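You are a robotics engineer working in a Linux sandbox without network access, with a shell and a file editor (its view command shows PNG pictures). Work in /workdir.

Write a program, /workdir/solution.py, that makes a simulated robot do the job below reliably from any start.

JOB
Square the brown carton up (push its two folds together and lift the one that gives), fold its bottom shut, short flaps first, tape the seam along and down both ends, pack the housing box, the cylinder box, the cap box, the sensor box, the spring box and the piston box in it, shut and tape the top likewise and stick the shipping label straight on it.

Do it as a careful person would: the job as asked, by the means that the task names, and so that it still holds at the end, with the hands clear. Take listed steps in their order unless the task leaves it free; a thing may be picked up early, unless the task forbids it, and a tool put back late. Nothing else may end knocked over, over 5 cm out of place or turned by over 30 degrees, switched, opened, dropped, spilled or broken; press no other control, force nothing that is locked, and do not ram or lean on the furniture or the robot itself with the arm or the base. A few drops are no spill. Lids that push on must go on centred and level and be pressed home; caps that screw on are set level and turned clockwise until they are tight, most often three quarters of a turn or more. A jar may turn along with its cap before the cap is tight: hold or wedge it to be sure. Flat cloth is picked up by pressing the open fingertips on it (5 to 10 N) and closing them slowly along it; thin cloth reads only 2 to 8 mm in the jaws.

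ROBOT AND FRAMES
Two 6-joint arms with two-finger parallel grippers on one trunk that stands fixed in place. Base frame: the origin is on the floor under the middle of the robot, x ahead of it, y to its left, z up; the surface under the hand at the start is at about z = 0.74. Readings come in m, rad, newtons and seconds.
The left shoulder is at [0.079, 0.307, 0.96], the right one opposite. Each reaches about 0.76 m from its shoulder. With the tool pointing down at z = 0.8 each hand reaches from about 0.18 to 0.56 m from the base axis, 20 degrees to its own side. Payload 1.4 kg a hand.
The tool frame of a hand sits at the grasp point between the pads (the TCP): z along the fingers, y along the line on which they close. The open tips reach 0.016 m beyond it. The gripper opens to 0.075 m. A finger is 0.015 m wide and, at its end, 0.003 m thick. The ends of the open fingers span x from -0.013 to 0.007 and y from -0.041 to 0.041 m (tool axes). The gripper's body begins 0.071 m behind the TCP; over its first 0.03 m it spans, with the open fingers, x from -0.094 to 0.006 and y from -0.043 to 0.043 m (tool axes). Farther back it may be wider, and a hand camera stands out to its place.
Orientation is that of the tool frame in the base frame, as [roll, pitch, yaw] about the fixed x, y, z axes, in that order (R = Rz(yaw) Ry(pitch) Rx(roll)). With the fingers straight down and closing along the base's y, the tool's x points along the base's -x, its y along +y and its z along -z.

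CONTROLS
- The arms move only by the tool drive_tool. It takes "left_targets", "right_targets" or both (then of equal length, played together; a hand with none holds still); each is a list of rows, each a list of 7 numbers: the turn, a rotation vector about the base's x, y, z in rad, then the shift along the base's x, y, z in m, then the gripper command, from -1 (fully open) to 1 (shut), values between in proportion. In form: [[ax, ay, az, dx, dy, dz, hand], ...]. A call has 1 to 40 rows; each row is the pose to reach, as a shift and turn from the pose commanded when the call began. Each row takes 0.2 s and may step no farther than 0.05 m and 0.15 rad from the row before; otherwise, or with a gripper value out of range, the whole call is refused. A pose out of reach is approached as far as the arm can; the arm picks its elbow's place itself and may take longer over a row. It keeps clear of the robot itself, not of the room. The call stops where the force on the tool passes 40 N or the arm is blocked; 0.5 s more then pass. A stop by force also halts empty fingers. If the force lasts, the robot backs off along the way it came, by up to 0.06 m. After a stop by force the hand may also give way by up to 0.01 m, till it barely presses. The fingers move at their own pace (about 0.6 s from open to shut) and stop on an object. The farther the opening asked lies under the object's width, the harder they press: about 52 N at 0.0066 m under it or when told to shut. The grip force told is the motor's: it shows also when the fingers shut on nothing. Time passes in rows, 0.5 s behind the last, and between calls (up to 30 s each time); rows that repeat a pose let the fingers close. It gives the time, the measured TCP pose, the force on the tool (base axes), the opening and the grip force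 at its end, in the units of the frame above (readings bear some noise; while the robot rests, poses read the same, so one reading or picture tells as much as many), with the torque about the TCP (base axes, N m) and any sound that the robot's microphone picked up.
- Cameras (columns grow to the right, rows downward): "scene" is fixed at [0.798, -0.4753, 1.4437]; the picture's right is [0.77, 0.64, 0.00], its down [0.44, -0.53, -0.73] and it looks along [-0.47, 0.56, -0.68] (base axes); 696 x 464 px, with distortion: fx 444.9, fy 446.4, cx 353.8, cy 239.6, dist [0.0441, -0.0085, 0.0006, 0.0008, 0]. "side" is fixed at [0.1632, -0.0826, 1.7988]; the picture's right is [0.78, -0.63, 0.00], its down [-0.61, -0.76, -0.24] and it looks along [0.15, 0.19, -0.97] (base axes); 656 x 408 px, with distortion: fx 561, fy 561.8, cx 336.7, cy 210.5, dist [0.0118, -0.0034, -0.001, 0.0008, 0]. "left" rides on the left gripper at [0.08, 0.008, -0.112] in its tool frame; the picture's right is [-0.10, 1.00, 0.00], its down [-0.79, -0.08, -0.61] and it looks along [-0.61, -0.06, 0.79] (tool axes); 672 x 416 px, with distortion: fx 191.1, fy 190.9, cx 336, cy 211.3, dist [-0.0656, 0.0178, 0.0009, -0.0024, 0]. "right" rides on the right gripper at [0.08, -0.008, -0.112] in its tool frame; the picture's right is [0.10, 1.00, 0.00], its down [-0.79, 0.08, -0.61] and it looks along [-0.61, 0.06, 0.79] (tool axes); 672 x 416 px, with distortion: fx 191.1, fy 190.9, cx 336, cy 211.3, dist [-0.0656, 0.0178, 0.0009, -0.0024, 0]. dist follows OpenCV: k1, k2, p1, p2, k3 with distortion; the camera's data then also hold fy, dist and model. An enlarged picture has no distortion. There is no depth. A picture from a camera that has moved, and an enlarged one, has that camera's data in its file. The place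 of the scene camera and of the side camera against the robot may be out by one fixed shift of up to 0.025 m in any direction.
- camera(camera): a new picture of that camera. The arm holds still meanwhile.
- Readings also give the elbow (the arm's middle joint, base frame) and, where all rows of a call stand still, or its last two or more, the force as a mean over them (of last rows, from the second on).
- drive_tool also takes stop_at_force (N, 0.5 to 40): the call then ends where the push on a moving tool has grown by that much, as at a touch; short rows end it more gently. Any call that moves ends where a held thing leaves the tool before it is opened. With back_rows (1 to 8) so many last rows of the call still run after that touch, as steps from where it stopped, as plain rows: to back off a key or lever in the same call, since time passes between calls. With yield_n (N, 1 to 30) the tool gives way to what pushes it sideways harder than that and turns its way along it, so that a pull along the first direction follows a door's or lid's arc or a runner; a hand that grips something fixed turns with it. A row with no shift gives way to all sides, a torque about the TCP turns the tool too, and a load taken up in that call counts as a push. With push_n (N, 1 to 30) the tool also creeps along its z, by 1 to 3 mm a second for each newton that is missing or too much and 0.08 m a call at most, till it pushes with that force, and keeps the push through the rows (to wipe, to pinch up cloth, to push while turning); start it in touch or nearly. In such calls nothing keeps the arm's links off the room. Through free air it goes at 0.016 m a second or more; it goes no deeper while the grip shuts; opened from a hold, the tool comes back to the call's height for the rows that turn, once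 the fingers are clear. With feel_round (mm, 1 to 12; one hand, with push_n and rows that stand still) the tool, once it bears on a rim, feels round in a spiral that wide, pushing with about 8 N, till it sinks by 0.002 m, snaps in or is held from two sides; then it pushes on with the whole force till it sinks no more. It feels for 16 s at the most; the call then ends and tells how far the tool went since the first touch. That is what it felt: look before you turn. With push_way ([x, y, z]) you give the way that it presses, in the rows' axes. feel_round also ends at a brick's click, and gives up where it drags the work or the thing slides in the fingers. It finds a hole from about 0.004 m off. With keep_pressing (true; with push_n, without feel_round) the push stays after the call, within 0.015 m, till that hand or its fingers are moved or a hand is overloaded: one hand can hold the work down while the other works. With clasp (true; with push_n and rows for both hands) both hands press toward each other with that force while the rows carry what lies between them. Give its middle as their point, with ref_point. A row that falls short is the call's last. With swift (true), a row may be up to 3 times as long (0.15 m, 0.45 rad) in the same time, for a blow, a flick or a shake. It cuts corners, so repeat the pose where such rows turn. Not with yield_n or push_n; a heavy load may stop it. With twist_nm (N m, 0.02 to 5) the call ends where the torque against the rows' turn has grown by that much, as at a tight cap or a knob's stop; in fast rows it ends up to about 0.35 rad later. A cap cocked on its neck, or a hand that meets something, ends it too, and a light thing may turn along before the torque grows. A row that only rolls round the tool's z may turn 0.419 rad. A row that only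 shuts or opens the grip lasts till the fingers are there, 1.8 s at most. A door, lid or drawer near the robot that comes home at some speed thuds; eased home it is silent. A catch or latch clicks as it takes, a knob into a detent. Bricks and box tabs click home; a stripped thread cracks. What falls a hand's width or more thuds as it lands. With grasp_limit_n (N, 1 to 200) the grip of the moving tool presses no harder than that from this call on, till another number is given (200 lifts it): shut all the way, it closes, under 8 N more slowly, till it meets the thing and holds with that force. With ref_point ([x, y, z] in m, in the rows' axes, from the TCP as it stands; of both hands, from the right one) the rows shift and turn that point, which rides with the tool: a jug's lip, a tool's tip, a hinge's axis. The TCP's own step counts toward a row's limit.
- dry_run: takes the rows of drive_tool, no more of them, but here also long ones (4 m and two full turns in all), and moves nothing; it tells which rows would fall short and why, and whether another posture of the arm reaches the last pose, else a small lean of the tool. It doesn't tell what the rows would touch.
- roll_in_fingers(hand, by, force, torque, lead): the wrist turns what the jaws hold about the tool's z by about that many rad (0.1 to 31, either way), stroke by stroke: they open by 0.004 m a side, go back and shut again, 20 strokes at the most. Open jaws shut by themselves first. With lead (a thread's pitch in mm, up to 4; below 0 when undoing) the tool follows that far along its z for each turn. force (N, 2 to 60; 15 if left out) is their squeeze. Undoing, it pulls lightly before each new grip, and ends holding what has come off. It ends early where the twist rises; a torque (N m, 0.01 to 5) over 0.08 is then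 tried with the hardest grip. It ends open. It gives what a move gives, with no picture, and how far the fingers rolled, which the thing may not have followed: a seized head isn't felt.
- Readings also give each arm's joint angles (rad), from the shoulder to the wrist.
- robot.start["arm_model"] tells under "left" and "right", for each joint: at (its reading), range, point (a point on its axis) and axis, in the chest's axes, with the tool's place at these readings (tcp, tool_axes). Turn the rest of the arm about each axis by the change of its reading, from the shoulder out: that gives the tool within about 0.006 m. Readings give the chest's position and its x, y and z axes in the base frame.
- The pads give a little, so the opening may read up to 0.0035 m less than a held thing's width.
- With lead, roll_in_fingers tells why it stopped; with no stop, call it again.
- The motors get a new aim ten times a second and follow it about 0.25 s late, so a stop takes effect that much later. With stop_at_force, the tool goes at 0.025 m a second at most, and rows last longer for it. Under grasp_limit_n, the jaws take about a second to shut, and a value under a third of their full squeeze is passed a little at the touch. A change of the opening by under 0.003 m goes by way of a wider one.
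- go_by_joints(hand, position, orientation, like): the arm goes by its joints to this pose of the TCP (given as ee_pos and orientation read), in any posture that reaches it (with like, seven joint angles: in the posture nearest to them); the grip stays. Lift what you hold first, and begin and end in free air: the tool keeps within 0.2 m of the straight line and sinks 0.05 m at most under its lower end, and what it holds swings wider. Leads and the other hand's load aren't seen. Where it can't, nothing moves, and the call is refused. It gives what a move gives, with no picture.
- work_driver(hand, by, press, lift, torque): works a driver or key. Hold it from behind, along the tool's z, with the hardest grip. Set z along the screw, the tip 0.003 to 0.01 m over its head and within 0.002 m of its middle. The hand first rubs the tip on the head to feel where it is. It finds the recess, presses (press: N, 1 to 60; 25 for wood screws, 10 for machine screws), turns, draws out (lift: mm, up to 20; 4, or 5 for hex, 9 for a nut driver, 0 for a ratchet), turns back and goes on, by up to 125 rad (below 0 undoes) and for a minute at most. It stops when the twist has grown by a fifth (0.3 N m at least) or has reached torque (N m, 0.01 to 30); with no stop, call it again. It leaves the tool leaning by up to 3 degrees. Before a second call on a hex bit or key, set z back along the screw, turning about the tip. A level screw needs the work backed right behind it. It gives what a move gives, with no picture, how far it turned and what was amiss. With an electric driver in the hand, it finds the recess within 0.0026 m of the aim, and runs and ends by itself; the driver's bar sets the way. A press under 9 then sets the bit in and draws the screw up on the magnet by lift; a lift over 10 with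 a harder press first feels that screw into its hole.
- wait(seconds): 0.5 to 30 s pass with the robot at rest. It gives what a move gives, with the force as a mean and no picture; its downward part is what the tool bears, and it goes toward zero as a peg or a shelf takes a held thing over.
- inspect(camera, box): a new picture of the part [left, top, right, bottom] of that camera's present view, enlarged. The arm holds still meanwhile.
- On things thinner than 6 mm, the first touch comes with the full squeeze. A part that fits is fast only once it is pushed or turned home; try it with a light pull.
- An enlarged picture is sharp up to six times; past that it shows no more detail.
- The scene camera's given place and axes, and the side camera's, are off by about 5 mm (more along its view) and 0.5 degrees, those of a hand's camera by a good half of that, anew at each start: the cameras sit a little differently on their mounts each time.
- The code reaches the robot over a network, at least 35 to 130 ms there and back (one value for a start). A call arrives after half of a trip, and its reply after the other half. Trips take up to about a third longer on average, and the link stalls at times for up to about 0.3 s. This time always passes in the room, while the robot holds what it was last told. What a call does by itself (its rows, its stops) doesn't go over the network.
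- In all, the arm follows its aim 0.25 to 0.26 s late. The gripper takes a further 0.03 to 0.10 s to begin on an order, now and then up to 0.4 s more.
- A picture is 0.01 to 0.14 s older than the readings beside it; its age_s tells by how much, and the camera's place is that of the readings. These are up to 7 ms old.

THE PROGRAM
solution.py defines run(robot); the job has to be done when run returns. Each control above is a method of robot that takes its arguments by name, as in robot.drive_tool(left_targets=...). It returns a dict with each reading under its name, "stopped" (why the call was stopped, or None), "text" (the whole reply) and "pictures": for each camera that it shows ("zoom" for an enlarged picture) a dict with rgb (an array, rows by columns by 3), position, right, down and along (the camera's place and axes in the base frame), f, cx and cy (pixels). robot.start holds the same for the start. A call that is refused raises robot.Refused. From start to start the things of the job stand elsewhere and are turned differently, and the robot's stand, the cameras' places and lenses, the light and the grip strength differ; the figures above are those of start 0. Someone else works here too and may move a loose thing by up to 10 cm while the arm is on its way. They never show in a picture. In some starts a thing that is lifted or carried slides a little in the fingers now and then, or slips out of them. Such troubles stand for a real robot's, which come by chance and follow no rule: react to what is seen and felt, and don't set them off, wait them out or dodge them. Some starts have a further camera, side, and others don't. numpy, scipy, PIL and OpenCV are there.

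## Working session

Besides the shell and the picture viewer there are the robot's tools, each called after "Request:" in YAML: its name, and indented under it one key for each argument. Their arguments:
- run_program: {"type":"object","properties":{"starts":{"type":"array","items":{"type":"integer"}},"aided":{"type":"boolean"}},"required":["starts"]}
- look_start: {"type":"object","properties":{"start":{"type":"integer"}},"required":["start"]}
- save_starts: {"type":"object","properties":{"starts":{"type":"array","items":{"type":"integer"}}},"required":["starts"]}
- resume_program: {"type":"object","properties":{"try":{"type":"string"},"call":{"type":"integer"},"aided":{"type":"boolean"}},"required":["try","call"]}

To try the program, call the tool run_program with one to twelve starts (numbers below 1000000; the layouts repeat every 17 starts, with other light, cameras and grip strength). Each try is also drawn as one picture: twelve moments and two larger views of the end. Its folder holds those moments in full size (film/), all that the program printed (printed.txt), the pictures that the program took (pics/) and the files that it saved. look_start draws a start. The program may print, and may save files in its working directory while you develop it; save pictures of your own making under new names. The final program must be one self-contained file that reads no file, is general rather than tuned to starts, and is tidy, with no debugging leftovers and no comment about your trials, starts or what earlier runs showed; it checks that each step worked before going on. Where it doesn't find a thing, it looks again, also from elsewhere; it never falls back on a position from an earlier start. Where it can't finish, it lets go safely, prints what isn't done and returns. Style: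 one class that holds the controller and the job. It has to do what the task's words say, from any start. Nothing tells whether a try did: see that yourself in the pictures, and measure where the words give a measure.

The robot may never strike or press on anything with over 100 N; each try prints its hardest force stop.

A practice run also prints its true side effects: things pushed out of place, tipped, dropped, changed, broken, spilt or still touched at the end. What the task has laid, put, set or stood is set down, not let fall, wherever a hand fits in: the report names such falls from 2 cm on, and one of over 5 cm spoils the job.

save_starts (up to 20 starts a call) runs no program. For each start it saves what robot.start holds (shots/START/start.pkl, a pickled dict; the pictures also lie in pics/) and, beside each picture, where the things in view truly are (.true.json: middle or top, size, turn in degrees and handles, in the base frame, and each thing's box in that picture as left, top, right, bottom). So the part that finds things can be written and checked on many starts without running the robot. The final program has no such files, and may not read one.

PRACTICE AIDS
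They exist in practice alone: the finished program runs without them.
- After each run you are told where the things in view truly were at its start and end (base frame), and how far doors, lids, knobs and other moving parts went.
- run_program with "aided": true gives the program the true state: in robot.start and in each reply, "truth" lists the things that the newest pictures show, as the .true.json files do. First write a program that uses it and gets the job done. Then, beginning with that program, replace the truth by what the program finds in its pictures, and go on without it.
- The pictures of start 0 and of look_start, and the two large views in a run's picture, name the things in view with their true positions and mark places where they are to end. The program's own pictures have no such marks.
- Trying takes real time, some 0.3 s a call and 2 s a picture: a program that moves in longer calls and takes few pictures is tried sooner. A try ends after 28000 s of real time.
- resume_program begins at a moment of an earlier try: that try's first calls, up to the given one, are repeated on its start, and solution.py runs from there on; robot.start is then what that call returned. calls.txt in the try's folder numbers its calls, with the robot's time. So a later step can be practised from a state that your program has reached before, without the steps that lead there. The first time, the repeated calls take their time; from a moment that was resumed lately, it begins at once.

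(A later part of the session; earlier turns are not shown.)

```bash
cd /workdir && cat src/a_geom.py src/b_arm.py
```

```text
"""Erects a flat carton, tapes its bottom, packs six boxes, tapes the top and labels it.

Lengths are in metres, forces in newtons and angles in degrees, except for joint angles and
rotation vectors, which are in radians. A pose is a pair (position, rotation matrix).
"""
import re
from collections import namedtuple
from functools import lru_cache, partial
from itertools import islice
from typing import NamedTuple

import cv2
import numpy as np
from scipy import optimize
from scipy.spatial.distance import cdist
from scipy.spatial.transform import Rotation

X, Y, Z = np.eye(3)
ZERO = np.zeros(3)
HANDS = ("left", "right")
TABLE = 0.74


# ---------------------------------------------------------------- geometry

def vec(*values):
    return np.array(values, float)


def unit(v):
    return np.asarray(v, float) / (np.linalg.norm(v) + 1e-12)


def sin(angle):
    return np.sin(np.radians(angle))


def cos(angle):
    return np.cos(np.radians(angle))


def heading(angle):
    """The level unit vector with this azimuth."""
    return vec(cos(angle), sin(angle), 0)


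def azimuth(v):
    return np.degrees(np.arctan2(v[1], v[0]))


def wrap(angle, period=360):
    return (angle + period / 2) % period - period / 2


def cross(a, b):
    return vec(a[1] * b[2] - a[2] * b[1], a[2] * b[0] - a[0] * b[2], a[0] * b[1] - a[1] * b[0])


def from_rotvec(v):
    angle = np.linalg.norm(v)
    if angle < 1e-12:
        return np.eye(3)
    x, y, z = np.asarray(v) / angle
    skew = np.array([[0, -z, y], [z, 0, -x], [-y, x, 0]])
    return np.eye(3) + np.sin(angle) * skew + (1 - np.cos(angle)) * skew @ skew


def to_rotvec(rot):
    return Rotation.from_matrix(rot).as_rotvec()


def turn(axis, angle):
    return from_rotvec(unit(axis) * np.radians(angle))


def frame(z, x=None, y=None):
    """The rotation with this z axis whose x (or y) axis is nearest to the one given."""
    z = unit(z)
    x = unit(x - z * (x @ z)) if x is not None else unit(cross(y, z))
    return np.column_stack([x, cross(z, x), z])


def least_squares(residuals, x, steps, rounds=3, tolerance=None):
    """Gauss-Newton. Residuals beyond `tolerance` (one value, or one each) count less and less."""
    x = np.array(x, float)
    for _ in range(rounds):
        now = residuals(x)
        slopes = np.column_stack([residuals(x + step) - now for step in np.diag(steps)])
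        shift = np.zeros(len(x))
        for _ in range(1 if tolerance is None else 4):
            left = now + slopes @ shift
            weight = np.ones(len(now)) if tolerance is None else 1 / (1 + (left / tolerance) ** 2)
            shift = np.linalg.lstsq(slopes * np.sqrt(weight)[:, None], -now * np.sqrt(weight), rcond=None)[0]
        x += shift * steps
    return x


# ---------------------------------------------------------------- the arms

SIDE = {"left": -1, "right": 1}
OTHER = {"left": "right", "right": "left"}
SHOULDER = {"left": vec(0.06, 0.3, 0.96), "right": vec(0.06, -0.3, 0.96)}
JOINT_RANGE = np.array([[-2.583, 3.019], [-1.536, 2.059], [0.035, 3.054],
                        [-1.536, 1.536], [0.035, 3.107], [-2.059, 2.059]])
JOINT_STIFFNESS = vec(80, 80, 80, 10, 10, 10)
JOINT_DRAG = vec(2.3, 6.3, 5.3, 3.5, 3.9, 4.0) / 1000
JOINT_LEVER = vec(0.4, 0.4, 0.35, 0.3, 0.3, 0.3)
UPPER_ARM, FOREARM, ELBOW_OFFSET, WRIST = 0.264, 0.245, 0.06, 0.074
WRIST_TO_TCP = vec(0.0441, 0, 0.1663)
TIP = vec(0, 0, 0.016)
CORNER = vec(0.007, 0, 0.016)
EYE = vec(0.08, 0, -0.112)
WIDE = 0.075
FINGERTIP = vec(0.004, 0.0388, 0.016)

Chain = namedtuple("Chain", "tcp rot points axes")


def chain(hand, joints):
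    """Forward kinematics: the tool's pose, and a point on each joint's axis with that axis."""
    side = SIDE[hand]
    out = vec(np.cos(joints[0]), side * np.sin(joints[0]), 0)
    across = vec(-out[1], out[0], 0)
    upper, fore, wrist = (np.sin(a) * out + np.cos(a) * Z for a in np.cumsum(joints[1:4]))
    shoulder = SHOULDER[hand] + 0.02 * out
    elbow = shoulder + UPPER_ARM * upper
    pitch = elbow + ELBOW_OFFSET * cross(fore, across) + FOREARM * fore
    yaw = pitch + WRIST * wrist
    under = cross(across, wrist)
    z = np.sin(joints[4]) * wrist + side * np.cos(joints[4]) * across
    x = np.cos(joints[5]) * under + side * np.sin(joints[5]) * cross(z, under)
    rot = np.column_stack([x, cross(z, x), z])
    return Chain(yaw + rot @ WRIST_TO_TCP, rot,
                 np.array([SHOULDER[hand], shoulder, elbow, pitch, yaw, yaw]),
                 np.array([side * Z, across, across, across, side * under, side * z]))


def joint_room(joints):
    return min((joints - JOINT_RANGE[:, 0]).min(), (JOINT_RANGE[:, 1] - joints).min())


def joints_for(hand, pos, rot):
    """Inverse kinematics: the joint angles, and their room to the nearest limit in radians."""
    side = SIDE[hand]
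    wrist = pos - rot @ WRIST_TO_TCP - SHOULDER[hand]
    swing = np.arctan2(wrist[1], wrist[0])
    out = vec(np.cos(swing), np.sin(swing), 0)
    z = rot[:, 2]
    lateral = np.arcsin(np.clip(z[1] * out[0] - z[0] * out[1], -1, 1))
    pitch = np.arctan2(-z[2], z @ out)
    pitch += 2 * np.pi * (pitch < -1.5)
    ahead = np.hypot(wrist[0], wrist[1]) - 0.02 - WRIST * np.cos(pitch)
    up = wrist[2] + WRIST * np.sin(pitch)
    fore, span = np.hypot(FOREARM, ELBOW_OFFSET), np.hypot(ahead, up)
    bend = np.arccos(np.clip((span ** 2 - UPPER_ARM ** 2 - fore ** 2) / (2 * UPPER_ARM * fore), -1, 1))
    lift = np.arctan2(ahead, up) - np.arctan2(fore * np.sin(bend), UPPER_ARM + fore * np.cos(bend))
    elbow = bend + np.arctan2(ELBOW_OFFSET, FOREARM)
    under = -np.sin(pitch) * out - np.cos(pitch) * Z
    roll = np.arctan2(cross(under, rot[:, 0]) @ z, under @ rot[:, 0])
    joints = vec(side * swing, lift, elbow, pitch - lift - elbow + np.pi / 2,
                 np.pi / 2 - side * lateral, side * roll)
    return joints, min(joint_room(joints), 8 * (UPPER_ARM + fore - span))


@lru_cache(None)
def hand_balls(opening):
    """The hand as balls (x, y, z, radius) in the tool frame; the last four are its camera."""
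    balls = []
    for side in (1, -1):
        for x, z, r in ((0.003, 0.012, 0.004), (-0.005, 0.012, 0.004), (0.002, 0.001, 0.006),
                        (-0.013, 0.002, 0.006), (0, -0.013, 0.008), (-0.024, -0.011, 0.008),
                        (-0.003, -0.031, 0.011), (-0.022, -0.03, 0.011), (-0.04, -0.028, 0.01),
                        (-0.005, -0.056, 0.014), (-0.03, -0.055, 0.014), (-0.055, -0.05, 0.014),
                        (-0.079, -0.058, 0.014)):
            balls.append((x, side * (opening / 2 + r - 0.002), z, r))
        balls += [(x, side * 0.026, -0.084, 0.018) for x in (-0.01, -0.033, -0.056, -0.079)]
    balls += [(-0.01, 0, -0.084, 0.018), (-0.079, 0, -0.088, 0.018)]
    balls += [(-0.044, 0, z, 0.034) for z in (-0.11, -0.138, -0.166)]
    balls += [(0.005, 0, -0.122, 0.01), (0.03, 0, -0.122, 0.01), (0.055, 0, -0.122, 0.01), (0.086, 0, -0.12, 0.019)]
    return np.array(balls)


def placed(balls, pos, rot):
    return np.column_stack([balls[:, :3] @ rot.T + pos, balls[:, 3]])


def link_balls(arm):
    """Upper arm, forearm and wrist as balls in the base frame."""
    _, shoulder, elbow, pitch, yaw, _ = arm.points
    fore = from_rotvec(arm.axes[1] * np.arctan2(ELBOW_OFFSET, FOREARM)) @ unit(pitch - elbow)
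    shares = np.arange(9)[:, None] / 8
    centres = np.vstack([shoulder + shares * (elbow - shoulder), pitch - (1 - shares) * FOREARM * fore,
                         (pitch + yaw) / 2, yaw])
    return np.column_stack([centres, np.full(len(centres), 0.035)])


def apart(balls, others):
    return (cdist(balls[:, :3], others[:, :3]) - balls[:, 3:] - others[:, 3]).min()
```

```bash
cd /workdir && cat src/d_aims.py src/e_moves.py
```

```text
# ---------------------------------------------------------------- what the hands aim for

# What a hand carries: its balls, its weight and its centre of gravity, in the tool frame.
Load = namedtuple("Load", "balls weight centre")
NO_LOAD = Load(np.zeros((0, 4)), 0, ZERO)

# A true pose of the tool, its opening, the force that it exerts at a point of its own frame, and a torque.
Aim = namedtuple("Aim", "pos rot opening force at torque load", defaults=(0, ZERO, TIP, ZERO, NO_LOAD))

# Aims that the hands reach together, at `pace` metres a row, and keep for `hold` rows;
# `grips` is the width of what they must then have between their fingers. An `exact` step is corrected by the readings.
Step = namedtuple("Step", "left right pace hold grips exact", defaults=(None, None, 0.03, 0, None, False))

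# A function that gives steps in the frame of a site, and its arguments' least, best and greatest values.
Recipe = namedtuple("Recipe", "steps choices")
Plan = namedtuple("Plan", "margin site steps costs")

# An arm as balls: the hand with its load where it truly is, the hand where it is told to go, and the links.
Body = namedtuple("Body", "hand told links")


def rim_balls(carton):
    """Balls round the carton's outline, up to its height, in the frame of its site."""
    corners = np.vstack([part.shape.starts @ part.rot.T + part.pos for part in carton._replace(site=ZERO).parts()])
    hull = cv2.approxPolyDP(cv2.convexHull(corners[:, :2].astype(np.float32)), 0.002, True)[:, 0]
    return np.array([(*point, z, 0.005) for point in np.vstack(np.linspace(hull, np.roll(hull, 1, 0), 12))
                     for z in np.arange(TABLE + 0.003, min(corners[:, 2].max(), TABLE + 0.04), 0.03)])


def touching(point, rot, opening=0, force=ZERO, at=TIP, torque=ZERO, load=NO_LOAD):
    """The aim that brings the tool's point `at` to the given point."""
    return Aim(point - rot @ at, rot, opening, force, at, torque, load)


def shifted(aim, by, **changes):
    """The aim moved aside, exerting no force."""
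    return aim._replace(**{"pos": aim.pos + by, "force": ZERO, "torque": ZERO, **changes})


def blend(start, end, share):
    pos, force, at, torque = (getattr(start, name) * (1 - share) + getattr(end, name) * share
                              for name in ("pos", "force", "at", "torque"))
    rot = from_rotvec(share * to_rotvec(end.rot @ start.rot.T)) @ start.rot
    return Aim(pos, rot, end.opening, force, at, torque, end.load)


def aims_of(step):
    return {hand: aim for hand, aim in zip(HANDS, step) if aim}


def at_site(site, steps):
    """Steps given in the frame of a site on the table (x, y, yaw), in the base frame."""
    origin, rot = vec(*site[:2], 0), turn(Z, site[2])
    return [step._replace(**{hand: aim._replace(pos=origin + rot @ aim.pos, rot=rot @ aim.rot,
                                                force=rot @ aim.force, torque=rot @ aim.torque)
                             for hand, aim in aims_of(step).items()}) for step in steps]


def seen_from(site, other):
    """One site in the frame of another."""
    return vec(*(turn(Z, -site[2])[:2, :2] @ np.subtract(other, site)[:2]), wrap(other[2] - site[2]))


def planes(parts):
    """The parts' faces in the base frame: normals, offsets, and where each part's sides and its two ends begin."""
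    normals = [part.shape.normals @ part.rot.T for part in parts]
    return (np.vstack(normals), np.concatenate([part.shape.offsets + n @ part.pos for part, n in zip(parts, normals)]),
            np.cumsum([0] + [count for n in normals for count in (len(n) - 2, 2)])[:-1])


def gap(balls, solids):
    """A lower bound of the distance between balls and the solids with these planes."""
    normals, offsets, starts = solids
    beyond = np.maximum.reduceat(balls[:, :3] @ normals.T - offsets, starts, axis=1)
    most, least = np.maximum(beyond[:, ::2], beyond[:, 1::2]), np.minimum(beyond[:, ::2], beyond[:, 1::2])
    return (np.where(least > 0, np.hypot(most, least), most) - balls[:, 3:]).min()


BEAM = Part(block(-0.13, 0.13, -0.46, 0.46, 0.86, 0.9), np.zeros(3), np.eye(3), "")
POLE = Part(disc(0, 0, 0.01, 0, 2), np.zeros(3), np.eye(3), "")
STAND = planes([BEAM, POLE])
TABLE_TOP = Part(block(-1, 2, -2, 2, 0, TABLE - 0.02), np.zeros(3), np.eye(3), "")
EASE = 0.012
PARKED = vec(-0.25, -0.1, 1.9, 1.34, 1.57, -0.25)
OVER_MIDDLE = [(0.9, 0.45, 1.3, 1.3, 1.57, 0.9), (1.0, 0.5, 1.4, 1.3, 2.2, 0.3), (0.8, 0.5, 1.3, 1.2, 1.7, -1.5),
               (-0.2, -0.4, 2.7, 0.0, 0.8, -0.7), (0.5, 0.2, 2.3, -0.2, 0.9, 1.0), (-0.1, 0.4, 2.0, 1.2, 1.1, 0.8)]
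OVER_SIDE = [(-0.25, 0.0, 1.75, 1.35, 1.57, 0.1), (-0.2, -0.1, 1.9, 1.3, 1.7, 1.7), (0.1, -0.2, 2.5, 0.5, 2.3, -1.0)]

# How far the readings may be out. An arm: its joints' zeros, its camera's mount and its own mount.
ARM_DOUBT = np.repeat([0.015, 0.05, 0.0012, 0.005, 0.006, 0.007], 3)
CAMERA_DOUBT = np.repeat([0.02, 0.01], 3)
VIEW_DOUBT = np.repeat([0.0008, 0.003], 3)
PLACE_DOUBT = vec(0.03, 0.03, 10)


# ---------------------------------------------------------------- recipes
# In the frame of the carton's site x runs along the carton to the right and y away from the robot.

def leaning(along, away, x):
    """A tool that points down, then by one angle along x and by another away from the robot."""
    return turn(X, away) @ frame(sin(along) * X - cos(along) * Z, x=x)


def watching(height, hands):
    """Each hand turns its camera to a point at this height from its own side."""
    def steps(*choice):
        aims = {}
        for hand, (around, above, distance) in zip(hands, np.reshape(choice, (-1, 3))):
            back = cos(above) * heading(SIDE[hand] * (90 - around) - 90) + sin(above) * Z
            rot = frame(-back, x=heading(-SIDE[hand] * around - 90)) @ turn(Y, 10)
            aims[hand] = touching(height * Z + distance * back, rot, WIDE, at=EYE)
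        return [Step(**aims)]

    return Recipe(steps, [(-50, 20, 60), (25, 42, 60), (0.33, 0.4, 0.48)] * len(hands))


def carrying(take, give, shift, friction=0.0):
    """Takes hold as one recipe says, goes to another site and lets go as another says, backwards."""
    def steps(*choice):
        first, last = take.steps(*choice), give.steps(*choice)
        way = first[-1:]
        for share in np.linspace(0, 1, 4 + int(abs(shift[2]) / 15))[1:]:
            aims = {hand: blend(aim, getattr(last[-1], hand), share) for hand, aim in aims_of(first[-1]).items()}
            for hand, aim in aims_of(*at_site(share * shift, [Step(**aims)])).items():
                aims[hand] = aim._replace(force=aim.force + friction * unit(aim.pos - getattr(way[-1], hand).pos))
            way.append(Step(**aims, pace=0.01, hold=2 * int(share)))
        return first + way[1:] + at_site(shift, [later._replace(**aims_of(step), grips=None)
                                                 for step, later in zip(last[::-1], last[-1:] + last[::-1])])

    return Recipe(steps, take.choices)


def pressing():
    """Both hands press on the flat carton, so that it slides along with them."""
    def steps(*choice):
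        def both(height, force, **how):
            return Step(*(touching(vec(x, y, TABLE + height), leaning(along, away, heading(yaw)), 0, -force * Z)
                          for x, y, along, away, yaw in (choice[:5], choice[5:])), **how)

        return [both(0.1, 0), both(0.025, 0), both(0.008, 4, pace=0.005, hold=1)]

    return Recipe(steps, [(-0.08, -0.05, 0.02), (-0.04, 0, 0.04), (-15, 15, 35), (-10, 10, 40), (-150, -90, -30),
                          (0.13, 0.19, 0.23), (-0.04, 0, 0.04), (-35, -15, 15), (-10, 10, 40), (-150, -90, -30)])


def squaring():
    """The shut fingertips push the folds together; the right one lifts its fold over to the crease's stop."""
    def steps(aside, spare, lean_left, lean_right):
        def left(back=0.0, up=0.0, force=ZERO):
            return touching(vec(-END - back, aside, TABLE + 0.0015 + up), leaning(32, lean_left, -Y), 0, force, CORNER)

        def right(angle, radius=0.15, force=0):
            return touching(vec(0.111 + radius * cos(angle), aside, TABLE + 0.004 + radius * sin(angle)),
                            leaning(-32, lean_right, -Y), 0, -force * X, CORNER)

        beside = right(0, 0.152 + spare)
        return [Step(left(spare, 0.1), shifted(beside, 0.1 * Z)), Step(left(spare, 0.02), shifted(beside, 0.02 * Z)),
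                Step(left(spare, 0, -2 * Z), beside, 0.005), Step(left(0, 0, 2 * X - 4 * Z), right(0, force=2), 0.005),
                *(Step(left(0, 0, force * X - 6 * Z), right(angle, force=force), 0.008)
                  for angle, force in ((0, 14), (15, 13), (30, 8), (45, 5.5), (60, 4), (80, 3), (105, 2))),
                Step(left(0.01, 0.05), right(108, 0.147)), Step(left(0.12, 0.2)),
                *(Step(None, right(angle, radius), 0.008, hold) for angle, radius, hold in
                  ((125, 0.145, 0), (140, 0.145, 0), (155, 0.145, 4), (140, 0.154, 0), (120, 0.16, 0),
                   (100, 0.166, 0), (75, 0.174, 0), (65, 0.21, 0)))]

    return Recipe(steps, [(-0.035, -0.005, 0.03), (0.008, 0.015, 0.016), (-5, 0, 35), (-5, 0, 35)])


def rolling(depth, height, near, above, skew=0.0, middle=0.0):
    """Clasps the ends off centre and lifts, so that the carton tips a quarter turn away from the robot.

    `depth` and `height` are the carton's half sizes; the clasp is `near` and `above` from its middle.
    """
    def steps(along_left, along_right, lean_left, lean_right):
        def both(point, spare, **how):
            aims = []
            for side, along, lean in ((-1, along_left, lean_left), (1, along_right, lean_right)):
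                rot = leaning(-side * along, lean, -Y - 0.42 * side * X)
                aims.append(touching(point + side * (END + 0.002 + spare) * X + side * skew * lift(point), rot, 0,
                                     ZERO if spare else vec(-4.5 * side, 0, 0.45), CORNER))
            return at_site((0, middle, 0), [Step(*aims, **how)])[0]

        def lift(point):
            return Z if point[1] == start[1] else Y

        start, end = vec(0, -near, TABLE + height + above), vec(0, above, TABLE + depth + near)
        apex = vec(0, above, TABLE + np.hypot(depth + near, height + above) + 0.012)
        return [both(start + 0.11 * Z, 0.04), both(start, 0.025), both(start, 0, pace=0.005, hold=2),
                both(apex, 0, pace=0.005, hold=4), both(end, 0, pace=0.005, hold=3),
                both(end, 0.025, pace=0.01), both(end + 0.06 * Z, 0.05)]

    return Recipe(steps, [(28, 36, 45), (28, 36, 45), (0, 25, 55), (0, 25, 55)])


ROLL_UP = rolling(RIM, FLANK, 0.035, -0.003, 0.004)
OFF_MIDDLE = (RIM - FACE) / 2
ROLL_DOWN = rolling(FLANK, RIM - OFF_MIDDLE, 0.055, 0.05)
ROLL_OVER = rolling(RIM - OFF_MIDDLE, FLANK, 0.009, 0.006, middle=-OFF_MIDDLE)


def pinching(corner):
    """Both hands pinch the upright short flaps of the tube."""
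    def steps(*leans):
        def both(height, opening, **how):
            return Step(*(Aim(vec(side * (END - CARD / 2), 0, TABLE + RIM + SHORT_HINGE + FLAP + height),
                              turn(Z, corner - 90) @ leaning(0, lean, -Y), opening)
                          for side, lean in zip((-1, 1), leans)), **how)

        return [both(0.035, 0.04), both(-0.013, 0.04, pace=0.015), both(-0.013, 0, hold=4, grips=CARD),
                both(-0.009, 0)]

    return Recipe(steps, [(0, 15, 45), (0, 15, 45)])


def on_short_flap(side, centre, angle, lean, force=0, aside=0.0):
    """The open fingertips on the outside of a short flap that is folded by this angle."""
    inward, radius = -side * X, np.interp(angle, (30, 110, 150), (0.062, 0.04, 0.05))
    normal = sin(angle) * Z - cos(angle) * inward
    point = (vec(side * (END - CARD / 2), aside, centre + SHORT_HINGE)
             + radius * (sin(angle) * inward + cos(angle) * Z) + CARD / 2 * normal)
    rot = leaning(-side * np.interp(angle, (110, 150, 175), (35, 22, 4)), lean, -inward)
    return touching(point, rot, 0.05, -force * normal, CORNER)


def tucking_bottom():
    """Bends both short flaps so far into the tube that they spring back level."""
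    def steps(*leans):
        def both(angle, force=0, up=0.0, **how):
            aims = (on_short_flap(side, TABLE + RIM, angle, lean, force) for side, lean in zip((-1, 1), leans))
            return Step(*(aim._replace(pos=aim.pos + up * Z) for aim in aims), **how)

        return [both(-25, up=0.04), both(-20), *(both(angle, 4, pace=0.008) for angle in range(10, 170, 20)),
                both(170, 4, pace=0.008, hold=8), *(both(angle, pace=0.015) for angle in (150, 120, 80)),
                both(40, up=0.05)]

    return Recipe(steps, [(-5, 3, 9), (-5, 3, 9)])



def on_far_flap(centre, x, along, angle=0, opening=0, up=0.0, force=ZERO, torque=ZERO):
    """The left hand at the rim of the far long flap, which is folded by this angle."""
    hinge, rot = vec(x, FLANK - CARD / 2, centre + LONG_HINGE), leaning(along, angle, -X)
    pos = hinge + turn(X, angle) @ ((0.06 + up) * Z)
    return Aim(pos, rot, opening, force, rot.T @ (hinge - pos), torque)


def towing(centre):
    """The left hand pinches the upright far flap."""
    def steps(x, along):
        pinch = partial(on_far_flap, centre, x, along, 0)
        return [Step(pinch(0.04, 0.05)), Step(pinch(0.04), pace=0.015), Step(pinch(), hold=4, grips=CARD)]

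    return Recipe(steps, [(-0.08, -0.02, 0.04), (-20, 10, 50)])


HOLD_CHOICES = [(-0.085, -0.07, -0.055), (25, 38, 55)]


def holding_down(centre, x, along, force, angle=90, tilt=0, opening=0.05):
    """The left hand's open fingertips on the far flap, and on both long flaps once they are shut."""
    normal = sin(angle) * Z + cos(angle) * Y
    point = (vec(x + 0.008, FLANK - CARD / 2, centre + LONG_HINGE + 0.003 * (1 - tilt / 62))
             + 0.05 * (cos(angle) * Z - sin(angle) * Y) + CARD * normal)
    aim = touching(point, leaning(along, tilt, -X), opening, -force * normal, CORNER + opening / 2 * Y)
    return aim._replace(at=CORNER) if force > 12 else aim


def shutting(centre):
    """The left hand folds the far flap and backs the carton, the right one folds the near flap."""
    def steps(x, along, right_x, right_along, right_away, right_yaw):
        def near(angle, force, up=0.0):
            normal = sin(angle) * Z - cos(angle) * Y
            point = (vec(right_x, CARD / 2 - FLANK, centre + LONG_HINGE + up) + 0.007 * normal
                     + np.interp(angle, (30, 90), (0.058, 0.05)) * (sin(angle) * Y + cos(angle) * Z))
            return touching(point, leaning(right_along, right_away, heading(right_yaw)), 0, -force * normal)

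        def far(angle, backing=0.0):
            return on_far_flap(centre, x, along, angle, force=vec(0, -backing, -4),
                               torque=vec(0.3 + angle / 400, 0, backing * (x - right_x)))

        down = partial(holding_down, centre, x, along)
        above, *pinch = towing(centre).steps(x, along)
        return [above._replace(right=near(-25, 0, 0.03)), *pinch, Step(far(15), near(-20, 0)), Step(far(33)),
                *(Step(far(33, 5 * cos(angle)), near(angle, 6), 0.01) for angle in (0, 20, 45, 70, 90)),
                Step(far(45), near(90, 11), 0.01), Step(far(62), pace=0.01),
                *(Step(down(10, *how), pace=0.01) for how in ((62, 55, 0.015), (64, 40, 0.03), (68, 20, 0.045),
                                                              (75,), (90,))),
                Step(down(18), pace=0.01, hold=2), Step(right=near(90, 0), pace=0.01), Step(right=near(0, 0, 0.04))]

    return Recipe(steps, HOLD_CHOICES + [(0.02, 0.035, 0.06), (-45, -25, 0), (20, 30, 50), (-130, -90, -30)])


# A grasp is the pose of the tool in the frame of what it holds.
GUN_GRASP = vec(-0.045, -0.0175, -0.003), leaning(30, 0, X)
GUN_LOAD = Load(np.array([*((x, -0.0175, 0, 0.016) for x in (-0.135, -0.11, -0.085)), (0.12, -0.038, 0, 0.028),
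                          *((*vec(0.035, 0.0095, 0) + 0.028 * heading(a), 0.028) for a in range(0, 360, 60))]),
                4.3, 0.01 * X)


def holding(load, grasp, point, rot, at=ZERO, force=ZERO):
    """The aim that gives a held thing this turn and brings its point `at` to the given point."""
    pos, back = -grasp[1].T @ grasp[0], grasp[1].T
    return touching(point, rot @ grasp[1], 0, force, pos + back @ at,
                    load=Load(placed(load.balls, pos, back), load.weight, pos + back @ load.centre))


def taking(hand, held, width, opening):
    """Steps that take up a thing of this width; `held` is the aim that holds it where it lies."""
    empty = held._replace(load=NO_LOAD, opening=opening)
    return [Step(**{hand: aim}, **how) for aim, how in (
        (shifted(empty, 0.07 * Z), {}), (empty, {"pace": 0.012, "hold": 1}),
        (empty._replace(opening=0), {"hold": 4, "grips": width}), (shifted(held, 0.006 * Z), {"pace": 0.005}),
        (shifted(held, 0.07 * Z), {"pace": 0.015, "grips": width}))]


def taking_gun(grasp=GUN_GRASP):
    return taking("right", holding(GUN_LOAD, grasp, (TABLE + GUN_HEIGHT) * Z, np.eye(3)), 0.022, 0.06)


TAPING_SITE = vec(0.45, -0.05, -37)


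def taping(centre, grasp=GUN_GRASP):
    """Rolls tape up the right end, along the seam and down the left end, and cuts it off.

    The left hand holds the flaps till the tape does, and then backs the carton from beside the seam.
    """
    def roll(x, z, tilt, along=0, up=0, **how):
        aim = holding(GUN_LOAD, grasp, vec(x, -0.002, centre + FACE + z), turn(Y, tilt) @ turn(X, 90), ROLLER,
                      vec(along, 0, up))
        return Step(right=aim, **{"pace": 0.006, **how})

    def steps(x, along, back_x, back_along, back_away, back_yaw):
        hold, out, radius = holding_down(centre, x, along, 18), END + ROLLER_RADIUS, ROLLER_RADIUS
        back = touching(vec(back_x, 0.058, centre + FACE + 0.002), leaning(back_along, back_away, heading(back_yaw)),
                        0, -16 * Z)
        return [roll(out + 0.03, 0.03, 80)._replace(left=hold), roll(out + 0.018, -0.052, 88, pace=0.02, exact=True),
                roll(out, -0.052, 88, -5, hold=2), roll(out, -0.018, 88, -5, 1), roll(out, -0.002, 88, -3.5, 2),
                roll(out - 0.005, 0.008, 88, -2.3, 0.5), roll(END - 0.008, radius, 88, -1.2, -1.5),
                roll(END - 0.02, radius, 88, -1, -5, exact=True), roll(0.035, radius, 78, -0.5, -7, exact=True),
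                Step(shifted(hold, ZERO), pace=0.01), Step(shifted(hold, vec(-0.02, 0.02, 0.04), opening=0)),
                Step(shifted(back, 0.03 * Z)), Step(back, pace=0.01),
                roll(-0.04, radius, 60, -0.5, -7), roll(0.015 - END, radius, 44, -0.5, -6),
                roll(-END - 0.004, 0.01, 41, -0.5, -2), roll(-out - 0.003, 0.002, 41, 0, -0.5),
                roll(-out - 0.005, -0.017, 41), roll(-out, -0.014, 41, 4.5, -0.5, exact=True),
                roll(-out, -0.058, 41, 5, -0.5), roll(-out, -0.056, 62, 3, -1),
                roll(-out - 0.025, -0.05, 62), roll(-out - 0.025, 0.05, 62, pace=0.015),
                Step(shifted(back, 0.04 * Z), pace=0.015)]

    return Recipe(steps, HOLD_CHOICES + [(-0.06, 0, 0.03), (-10, 15, 45), (-60, -42, -20), (120, 180, 240)])


# Where each box goes in the carton: its middle, what it stands on, the grasp's place along it and the tool's lean.
Slot = namedtuple("Slot", "x y above grasp along")
SLOTS = {"housing": Slot(0.055, 0.03, 0, -0.037, 8), "cylinder": Slot(0.055, -0.03, 0, -0.037, 8),
         "cap": Slot(-0.036, -0.03, 0, 0.035, 0), "sensor": Slot(-0.032, 0.03, 0, 0.031, 0),
         "spring": Slot(0.004, -0.03, 0.036, 0.005, 4), "piston": Slot(0.004, 0.03, 0.03, 0.005, 4)}
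CARTON_FLOOR = TABLE + 0.008
PACKING_SITE = vec(0.41, 0.0, -40)


def box_load(name):
    length, width, height = BOXES[name][1]
    return Load(np.array([(x * (length / 2 - 0.012), y * (width / 2 - 0.012), 0.014, 0.014)
                          for x in (-1, 0, 1) for y in (-1, 1)]), 0.8, height / 2 * Z)


def box_grasp(name, lean=0):
    aim = touching(vec(SLOTS[name].grasp, 0, BOXES[name][1][2] - 0.014), leaning(SLOTS[name].along, lean, -X))
    return aim.pos, aim.rot


def taking_box(name, foot):
    """Takes up a box, in the frame of its place."""
    def steps(lean):
        width = BOXES[name][1][1]
        return taking("left", holding(box_load(name), box_grasp(name, lean), foot * Z, np.eye(3)), width, width + 0.02)

    return Recipe(steps, [(-25, 0, 25)])


def stowing(name, grasp=None):
    """Lowers a box into the carton between the upright flaps, and sets it down in its slot."""
    slot, opening = SLOTS[name], BOXES[name][1][1] + 0.006

    def steps(tilt):
        def at(x, y, z, along=0, force=0):
            rot, point = turn(X, 8 * y / 0.03) @ turn(Y, -along), vec(x, y, z)
            return holding(box_load(name), grasp or box_grasp(name), point, rot, slot.grasp * X, -force * Z)

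        x, foot, back = slot.x + slot.grasp, CARTON_FLOOR + slot.above + 0.003, 0.014 * (slot.x < 0)
        way = [at(x, 0, TABLE + FACE + RIM + 0.018 + (0.044 + slot.grasp) * sin(tilt), tilt),
               at(x, 0.3 * slot.y, CARTON_FLOOR + 0.09, 0.3 * tilt), at(x - back, slot.y, CARTON_FLOOR + 0.05),
               at(x - back, slot.y, foot + 0.022), at(x, slot.y, foot + 0.018)]
        down = at(x, slot.y, foot, force=1.5)
        return [*(Step(aim, pace=0.012) for aim in way), Step(down, pace=0.006, hold=1),
                Step(shifted(down, 0.001 * Z, opening=opening, load=NO_LOAD), hold=3),
                *(Step(aim._replace(opening=opening, load=NO_LOAD), pace=0.015) for aim in way[::-1])]

    return Recipe(steps, [(0, 15, 35)])
```

```bash
cd /workdir && cat src/f_core.py src/g_survey.py
```

```text
class Packer:
    """Controls the robot and does the job."""

    def __init__(self, robot):
        self.robot = robot
        self.readings = robot.start
        self.heard = []
        self.cameras = {name: picture for name, picture in robot.start["pictures"].items() if name != "zoom"}
        self.errors = {name: np.zeros(18 if name in HANDS else 6) for name in self.cameras}
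        self.casts = {}
        self.places = {}
        self.carton = None
        self.room = self.table = np.full(FLOOR.shape[:2], 1, np.float32)
        self.sent = {hand: self.read_pose(hand) for hand in HANDS}
        self.aims = {hand: Aim(*self.sent[hand], WIDE) for hand in HANDS}
        self.drag = {hand: np.zeros(6) for hand in HANDS}

    # ------------------------------------------------------------ readings

    def call(self, control, **arguments):
        reply = getattr(self.robot, control)(**arguments)
        if "left_ee_pos" in reply:
            self.readings = reply
        self.heard += re.findall(r"heard: (.*)", reply["text"])
        return reply

    def read_pose(self, hand):
        return (vec(*self.readings[hand + "_ee_pos"]),
                Rotation.from_euler("xyz", self.readings[hand + "_orientation"]).as_matrix())

    def opening(self, hand):
        return self.readings[hand + "_opening"]

    def true_pose(self, hand, read=None, errors=None):
        """Where the tool truly is when its pose reads so."""
        errors = self.errors[hand] if errors is None else errors
        arm = chain(hand, joints_for(hand, *(read or self.read_pose(hand)))[0] + errors[:6])
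        tilt, pivot = from_rotvec(errors[15:18]), vec(0.4, 0, TABLE)
        return pivot + errors[12:15] + tilt @ (arm.tcp - pivot), tilt @ arm.rot

    def joints(self, hand, aim):
        """The joint angles, as they would read, that put the tool truly at the aim, and their room."""
        errors = self.errors[hand]
        tilt, pivot = from_rotvec(-errors[15:18]), vec(0.4, 0, TABLE)
        joints, room = joints_for(hand, pivot + tilt @ (aim.pos - errors[12:15] - pivot), tilt @ aim.rot)
        joints -= errors[:6]
        return joints, min(joint_room(joints), room + 0.1)

    def aim_at(self, hand, joints):
        return Aim(*self.true_pose(hand, chain(hand, vec(*joints))[:2]), self.aims[hand].opening,
                   load=self.aims[hand].load)

    # ------------------------------------------------------------ moving

    def loaded(self, hand, aim):
        """The joint angles to ask for, so that the soft joints bear the load and exert the aim's force."""
        joints = np.clip(self.joints(hand, aim)[0], *JOINT_RANGE.T)
        arm = chain(hand, joints)
        torques = arm.axes @ aim.torque
        for force, point in ((aim.force, aim.at), (aim.load.weight * Z, aim.load.centre)):
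            torques += np.cross(arm.axes, arm.tcp + arm.rot @ point - arm.points) @ force
        return joints + torques / JOINT_STIFFNESS

    def command(self, hand, aim, drag):
        joints = self.loaded(hand, aim) + drag
        return chain(hand, np.clip(joints, JOINT_RANGE[:, 0] + 0.02, JOINT_RANGE[:, 1] - 0.02))[:2]

    def move(self, *steps):
        """Takes the hands through the steps, in as few calls as may be."""
        paths = {hand: [self.aims[hand]] for step in steps for hand in aims_of(step)}
        for index, step in enumerate(steps):
            ends = {hand: (path[-1], getattr(step, hand) or path[-1]) for hand, path in paths.items()}
            count = max(self.rows_between(hand, *ends[hand], step.pace) for hand in paths)
            for hand, (start, end) in ends.items():
                paths[hand] += [blend(start, end, row / count) for row in range(1, count + 1)] + [end] * step.hold
            if step.grips or step.exact or index == len(steps) - 1:
                for first in range(1, len(paths[hand]), 40):
                    self.drive({hand: path[first:first + 40] for hand, path in paths.items()})
                if step.exact:
                    self.settle(step)
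                paths = {hand: [self.aims[hand]] for hand in paths}
            for hand in aims_of(step) if step.grips else ():
                if not max(step.grips - 0.006, 0.0004) < self.opening(hand) < step.grips + 0.005:
                    raise RuntimeError(f"the {hand} hand does not hold what it should")

    def settle(self, step):
        """Nudges the hands till they are at their aims, but for the way in which they press."""
        for _ in range(3):
            nudged = {}
            for hand, aim in aims_of(step).items():
                pos, rot = self.true_pose(hand)
                miss = aim.pos - pos + (aim.rot - rot) @ aim.at
                miss -= unit(aim.force) * (miss @ unit(aim.force))
                if np.linalg.norm(miss) > 0.002:
                    nudge = np.clip(0.8 * miss, -0.012, 0.012)
                    nudged[hand] = [aim._replace(pos=self.aims[hand].pos + share * nudge) for share in (0.4, 0.8, 1)]
            if not nudged:
                return
            self.drive(nudged)

    def rows_between(self, hand, start, end, pace):
        (pos0, rot0), (pos1, rot1) = (self.command(hand, aim, 0) for aim in (start, end))
        return int(max(np.linalg.norm(pos1 - pos0) / pace, np.linalg.norm(to_rotvec(rot1 @ rot0.T)) / 0.12)) + 1

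    def drive(self, steps):
        rows, commands = {}, {}
        for hand, path in steps.items():
            commands[hand], before = [], self.joints(hand, self.aims[hand])[0]
            for aim in path:
                joints = self.joints(hand, aim)[0]
                self.drag[hand] = np.clip(self.drag[hand] + 2 * (joints - before), -JOINT_DRAG, JOINT_DRAG)
                commands[hand].append(self.command(hand, aim, self.drag[hand]))
                before = joints
            pos0, rot0 = self.sent[hand]
            rows[hand + "_targets"] = [np.r_[to_rotvec(rot @ rot0.T), pos - pos0, 1 - 2 * aim.opening / WIDE].tolist()
                                       for aim, (pos, rot) in zip(path, commands[hand])]
        reply = self.call("drive_tool", **rows)
        short = re.search(r"out of reach.*?rows? (\d+)", reply["text"])
        for hand, path in steps.items():
            if reply["stopped"] or short:
                self.sent[hand] = self.read_pose(hand)
                self.aims[hand] = Aim(*self.true_pose(hand), self.aims[hand].opening, load=self.aims[hand].load)
            else:
                self.sent[hand], self.aims[hand] = commands[hand][-1], path[-1]
        if reply["stopped"] or short:
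            raise RuntimeError(f"a move ended early ({reply['stopped'] or 'out of reach'})")

    def body(self, hand, aim):
        balls, arm = hand_balls(round(aim.opening, 3)), chain(hand, self.loaded(hand, aim))
        return Body(placed(np.vstack([balls, aim.load.balls]), aim.pos, aim.rot),
                    placed(balls, arm.tcp, arm.rot), link_balls(arm))

    def clearance(self, own, other, solids):
        """The room to spare between one arm's body and the other's, the stand, walls and solids."""
        real = np.vstack([own.hand, own.links])
        least = min(gap(np.vstack([own.hand, own.told, own.links[-3:]]), STAND) - 0.015, gap(real, solids),
                    (on_floor(self.room, real) - real[:, 3]).min())
        if other:
            least = min(least, apart(real, np.vstack([other.hand, other.links])) - 0.01,
                        apart(own.links, np.vstack(other[1:])) - 0.05, apart(own.told, other.links) - 0.05)
        return least

    def obstacles(self, without=()):
        """The parts of all things that stand on the table."""
        parts = [TABLE_TOP] + (self.carton.parts() if self.carton and "carton" not in without else [])
        for name, place in self.places.items():
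            if name not in without and name != "carton":
                parts += THINGS[name].model(*place)
        return parts

    def travel(self, hand, goal):
        """Takes a hand through free air to an aim, round whatever is in the way."""
        solids, other = planes(self.obstacles()), self.body(OTHER[hand], self.aims[OTHER[hand]])
        first, last = (np.clip(self.joints(hand, aim)[0], *JOINT_RANGE.T) for aim in (self.aims[hand], goal))

        def on_the_way(joints):
            return self.aim_at(hand, joints)._replace(opening=goal.opening)

        def spare(joints):
            return self.clearance(self.body(hand, on_the_way(joints)), other, solids)

        def between(stops):
            return np.vstack([np.linspace(a, b, int(np.abs((b - a) * JOINT_LEVER).sum() / 0.04) + 2)[1:]
                              for a, b in zip(stops, stops[1:])])

        ends = [(joints, min(spare(joints), 0.02) - 0.003) for joints in (first, last)]
        chance = np.random.default_rng(0)
        detours = [[np.clip(first + share * (last - first) + chance.normal(0, size, 6) / np.sqrt(JOINT_LEVER),
                            JOINT_RANGE[:, 0] + 0.05, JOINT_RANGE[:, 1] - 0.05) for share in shares]
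                   for size in np.linspace(0.05, 0.4, 250) for shares in ((0.5,), (0.1, 0.9))]
        best = (-np.inf, None)
        for stops in [[]] + detours:
            path, worst = between([first, *stops, last]), 0
            for joints in chance.permutation(path):
                wanted = min(0.02, *(end + 0.1 * np.abs((joints - at) * JOINT_LEVER).sum() for at, end in ends))
                worst = min(worst, spare(joints) - wanted)
                if worst < best[0]:
                    break
            else:
                best = (worst, path)
            if best[0] >= 0:
                break
        if best[0] < -0.022:
            raise RuntimeError(f"there is no free way for the {hand} hand")
        self.move(*(Step(**{hand: aim}, pace=0.04) for aim in [*map(on_the_way, best[1][:-1]), goal]))

    def park(self, *hands):
        for hand in hands:
            if np.abs(self.joints(hand, self.aims[hand])[0] - PARKED).max() > 0.02:
                self.travel(hand, self.aim_at(hand, PARKED))

    # ------------------------------------------------------------ planning

    def busy(self, hand):
        """Whether a hand presses on something or carries it."""
        return self.aims[hand].force.any() or len(self.aims[hand].load.balls) > 0

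    def margins(self, steps, solids):
        """For each aim of the steps, the room to spare in the joints and round the arm, in metres."""
        margins, bodies = [], {hand: self.body(hand, self.aims[hand]) for hand in HANDS if self.busy(hand)}
        for step in steps:
            bodies.update({hand: self.body(hand, aim) for hand, aim in aims_of(step).items()})
            for hand, aim in aims_of(step).items():
                room = min(self.joints(hand, aim)[1] - 0.1, joint_room(self.loaded(hand, aim)))
                margins += [0.1 * room, self.clearance(bodies[hand], bodies.get(OTHER[hand]), solids)]
        return margins

    def footing(self, rim, site, solids):
        """The room to spare round a carton's rim at a site, and between its foot and the table's edge."""
        balls = placed(rim, vec(*site[:2], 0), turn(Z, site[2]))
        return [gap(balls, solids), on_floor(self.room, balls).min() - 0.02,
                on_floor(self.table, 0.75 * balls[:, :2] + 0.25 * site[:2]).min()]

    def plan(self, recipes, site, without=("carton",), roaming=None):
        """Chooses the recipes' arguments, and a site for a `roaming` carton, so that most room is left."""
        solids, rim = planes(self.obstacles(without)), roaming and rim_balls(roaming)
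        sites = [(0.15, site[0], 0.65), (-0.4, site[1], 0.4), (-160, site[2], 30)] if roaming else []
        low, best, high = np.reshape(sum((list(recipe.choices) for recipe in recipes), sites), (-1, 3)).T
        liked = 1 + np.clip((best - low) / (high - low), 0.02, 0.98)

        @lru_cache(None)
        def judge(index, place, choice):
            steps = recipes[index].steps(*choice)
            return steps, self.margins(at_site(place, steps), solids)

        def outcome(shares):
            values = iter(low + (shares - 1) * (high - low))
            place = vec(*islice(values, 3)) if roaming else site
            judged = [judge(index, tuple(place), tuple(islice(values, len(recipe.choices))))
                      for index, recipe in enumerate(recipes)]
            margins = sum((margins for _, margins in judged), self.footing(rim, place, solids) * 4 if roaming else [])
            lack = np.maximum(1 - np.array(margins) / EASE, 0)
            return Plan(min(margins), place, [steps for steps, _ in judged],
                        np.r_[lack * (1 + np.minimum(lack, 3)), 0.7 * (shares - liked)])

        def cost(shares):
            return np.linalg.norm(outcome(shares).costs)

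        if len(liked) == 0 or cost(liked) == 0:
            return outcome(liked)
        chance, starts = np.random.default_rng(0), [liked]
        for _ in range(6000 if roaming else 12):
            shares = np.clip(liked + chance.normal(0.1, 0.15, len(liked)), 1.02, 1.98)
            shares[:len(sites)] = chance.uniform(1, 2, len(sites))
            if len(starts) < 120 and (not roaming or min(self.footing(rim, (low + (shares - 1) * (high - low)), solids)) > 0):
                starts.append(shares)
        ends = []
        for shares in sorted(starts, key=cost)[:5 if roaming else 2]:
            ends.append(optimize.least_squares(lambda x: outcome(x).costs, shares, bounds=(1, 2), diff_step=0.002,
                                               x_scale=0.03, ftol=0.003, max_nfev=25).x)
            if cost(ends[-1]) < 1:
                break
        return outcome(min(ends, key=cost))

    # ------------------------------------------------------------ looking

    def camera_pose(self, view, errors):
        pos, rot = view["given"]
        if view["camera"] not in HANDS:
            return pos + errors[:3], from_rotvec(errors[3:]) @ rot
        (read_pos, read_rot), (true_pos, true_rot) = view["read"], self.true_pose(view["camera"], view["read"], errors)
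        return (true_pos + true_rot @ (read_rot.T @ (pos - read_pos) + errors[6:9]),
                true_rot @ from_rotvec(errors[9:12]) @ read_rot.T @ rot)

    def optics(self, camera, picture):
        view = {"camera": camera, "read": camera in HANDS and self.read_pose(camera), "maps": {},
                "given": (vec(*picture["position"]), frame(vec(*picture["along"]), x=vec(*picture["right"]))),
                "focal": vec(picture["f"], picture.get("fy", picture["f"])), "middle": vec(picture["cx"], picture["cy"]),
                "dist": vec(*picture.get("dist", np.zeros(5)))}
        view["pose"] = self.camera_pose(view, self.errors[camera])
        return view

    def develop(self, camera, picture):
        """A picture with its optics, its colours freed of the cast, and a mask of the robot's arms."""
        view = self.optics(camera, picture)
        view["rgb"] = cv2.GaussianBlur(np.asarray(picture["rgb"], np.float32), (0, 0), 0.7)
        logs = np.log(view["rgb"] + 4)
        tone = np.dstack([logs[..., 0] - logs[..., 1], logs[..., 2] - logs[..., 1], logs.mean(2)])
        if camera not in self.casts:
            self.casts[camera] = colour_cast(view, tone)
        view["tone"] = tone - self.casts[camera]
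        height, width = tone.shape[:2]
        grid = np.stack(np.meshgrid(np.arange(2, width, 4), np.arange(2, height, 4)), -1)
        ways, hidden = rays(view, grid), False
        for hand in HANDS:
            balls = np.vstack(self.body(hand, Aim(*self.true_pose(hand), self.opening(hand)))[::2])
            offsets, radii = balls[:, :3] - view["pose"][0], balls[:, 3] + (0.003 if hand == camera else 0.01)
            tangents = (offsets ** 2).sum(1) - radii ** 2
            hidden |= (ways @ offsets[tangents > 0.003].T > np.sqrt(tangents[tangents > 0.003])).any(1)
        if view["pose"][0][0] < 0.2:
            hidden |= first_hits(view["pose"][0], ways, [BEAM])[1] == 0
        view["free"] = cv2.resize(1 - hidden.reshape(grid.shape[:2]).astype(np.float32), (width, height))
        return view

    def look(self, camera):
        return self.develop(camera, self.call("camera", camera=camera)["pictures"][camera])

    def watch(self, point, radius):
        """Enlarged views of a place from the fixed cameras."""
        views = []
        for camera in sorted(set(self.cameras) - set(HANDS)):
            optics = self.optics(camera, self.cameras[camera])
            half = radius * optics["focal"] / np.linalg.norm(point - optics["pose"][0])
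            size = np.shape(self.cameras[camera]["rgb"])[1::-1]
            box = np.clip(project(optics, point) + [-half, half], 0, size).astype(int)
            if (box[1] - box[0] > 0.8 * half).all():
                views.append(self.develop(camera, self.call("inspect", camera=camera, box=box.ravel().tolist())["pictures"]["zoom"]))
        return views

    def find(self, name, views, region, least=0.45):
        """Seeks a thing within a region of FLOOR and gives its place, or None."""
        thing, screens = THINGS[name], self.obstacles([name, "board"])[1:]
        best, merit = None, 0
        for middle in patches(mosaic(views, thing.colour, thing.height) * region, thing.width, region, thing.patches):
            for view in best_views(views, vec(*middle, TABLE + thing.height), 0.02 + 0.7 * thing.width, 3):
                rough = search([view], thing.model, middle, 0.015 + thing.width / 3, thing.yaws, screens,
                               0.004 + thing.width / 30)
                for score, *guess in rough[rough[:, 0] > max(merit, 0.15)][:2]:
                    place, _, share = fit([view], lambda x: thing.model(*x), guess, PLACE_DOUBT,
                                          (0.012, 0.007, 0.004), screens)
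                    if share > least and score * share > merit:
                        best, merit = place, score * share
        return best

    # ------------------------------------------------------------ survey

    def survey(self):
        """Finds the things, and from many views of them the errors of the arms and cameras."""
        for camera, picture in self.cameras.items():
            self.develop(camera, picture)
        views = []
        self.park("left")
        for hand in ("right", "left"):
            for posture in OVER_MIDDLE + OVER_SIDE:
                self.travel(hand, self.aim_at(hand, posture))
                views.append(self.look(hand))
            self.park(hand)
        views += [self.look(camera) for camera in self.cameras if camera not in HANDS]
        for hand in HANDS:
            self.find_mount(hand, [view for view in views if view["camera"] == hand])
        for middle in patches(mosaic(views, "card", 0.01), 0.24, self.haunt("carton"), 1):
            found = (self.find("carton", [view], np.linalg.norm(FLOOR - middle, axis=2) < 0.3, 0.72)
                     for view in best_views(views, vec(*middle, TABLE), 0.22, 8))
            self.places["carton"] = next((place for place in found if place is not None), None)
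        if self.places.get("carton") is None:
            raise RuntimeError("the flat carton was not found")
        self.calibrate(views)
        for swing in (-0.7, -1.2, 0.3, None):
            for name in THINGS:
                if name not in self.places and (place := self.find(name, views, self.haunt(name))) is not None:
                    self.places[name] = place
            missing = [name for name in THINGS if name not in self.places]
            if not missing:
                break
            if swing is None:
                raise RuntimeError("not found: " + ", ".join(missing))
            self.map_table(views)
            for hand in HANDS:
                aim = self.aim_at(hand, (swing, 0.1, 1.6, 1.3, 1.57, 0))
                if self.clearance(self.body(hand, aim), None, planes(self.obstacles())) > 0:
                    self.travel(hand, aim)
                    views.append(self.look(hand))
                    self.park(hand)
        self.calibrate(views)
        self.map_table(views)

    def find_mount(self, hand, views):
        """Sets the place of a hand's camera by the open fingertips, which stay dark in all its views."""
        view, errors = views[0], self.errors[hand]
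        dark = np.max([each["tone"][..., 2] for each in views], 0) < -0.45
        pos, rot = self.true_pose(hand, view["read"])
        tips = pos + np.array([FINGERTIP, FINGERTIP * (1, -1, 1)]) @ rot.T
        seen = []
        for column, row in project(view, tips).astype(int):
            rows, columns = np.nonzero(dark[row - 22:row + 22, column - 22:column + 22])
            if len(rows) == 0:
                return
            seen.append((column - 22 + columns[rows < rows.min() + 3].mean(), row - 22 + rows.min()))

        def residuals(shift):
            pose = self.camera_pose(view, np.r_[errors[:6], shift, errors[9:]])
            return np.r_[(project(view, tips, pose) - seen).ravel() / 0.5, shift / 0.004]

        errors[6:9] = least_squares(residuals, np.zeros(3), np.full(3, 1e-4))

    def calibrate(self, views):
        """Takes in one view after another, refining the cameras' errors and the things' places together."""
        doubts = {**{name: ARM_DOUBT if name in HANDS else CAMERA_DOUBT for name in self.errors},
                  **{name: PLACE_DOUBT for name in self.places}, "view": VIEW_DOUBT}
        ends = np.cumsum([len(doubt) for doubt in doubts.values()])
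        slots = {name: slice(end - len(doubts[name]), end) for name, end in zip(doubts, ends)}
        state = np.concatenate([*self.errors.values(), *self.places.values(), np.zeros(6)])
        prior = np.diag(np.concatenate(list(doubts.values())) ** 2)
        covariance = prior.copy()
        reaches = (0.015, 0.008, 0.004) if len(self.places) > 1 else (0.05, 0.04, 0.025, 0.012, 0.006)

        def model(x):
            return [part for name in self.places for part in THINGS[name].model(*x[slots[name]])]

        def pose_of(x):
            pos, rot = self.camera_pose(view, x[slots[view["camera"]]])
            return pos + x[-6:-3], from_rotvec(x[-3:]) @ rot

        for view in views:
            state[-6:], covariance[-6:], covariance[:, -6:] = 0, prior[-6:], prior[:, -6:]
            if view["camera"] not in HANDS:
                place, view["pose"] = state[slots["carton"]], pose_of(state)
                seen = search([view], flat_parts, place[:2], 0.07, place[2:])[0]
                state[slots[view["camera"]]][:2] += place[:2] - seen[1:3]
            x, narrowed, view["share"] = fit([view], model, state, covariance, reaches, pose_of=pose_of)
            if view["share"] > 0.5:
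                state, covariance = x, (narrowed + narrowed.T) / 2
        self.places = {name: state[slots[name]] for name in self.places}
        self.carton = flat_carton(*self.places["carton"])
        self.errors = {name: state[slots[name]] for name in self.errors}
        for view in views:
            view["pose"] = self.camera_pose(view, self.errors[view["camera"]])

    def haunt(self, name):
        """The region of FLOOR in which to seek a thing at first."""
        region = np.minimum(*(np.linalg.norm(FLOOR - SHOULDER[hand][:2], axis=2) for hand in HANDS)) < 0.7
        for other, place in self.places.items():
            covered = footprint(THINGS[other].model(*place))
            region &= covered if name in BOXES and other == "board" else ~covered
        return region

    def map_table(self, views):
        """Maps how far each spot is from the rim of the table, and from walls and tall things."""
        bare = cv2.medianBlur((mosaic(views, "table", 0) > 0.5).astype(np.uint8), 5)
        top = cv2.morphologyEx(bare | footprint(self.obstacles()[1:], 0.01), cv2.MORPH_CLOSE, np.ones((13, 13), np.uint8))
        top = cv2.morphologyEx(top, cv2.MORPH_OPEN, np.ones((5, 5), np.uint8))
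        ray = FLOOR / (np.linalg.norm(FLOOR, axis=2, keepdims=True) + 1e-9)
        nearer = sum(on_floor(top, FLOOR * share) for share in np.linspace(0, 1, 40)) > 0
        farther = sum(on_floor(top, FLOOR + ray * step) for step in np.linspace(0, 0.8, 40)) > 0
        room = top | farther & ~nearer | (FLOOR[..., 0] < 0.3) & (np.abs(FLOOR[..., 1]) < 0.47)
        room = cv2.dilate(cv2.morphologyEx(room, cv2.MORPH_CLOSE, np.ones((5, 5), np.uint8)), np.ones((3, 3), np.uint8))
        self.table, self.room = depth_within(top), depth_within(room)
```

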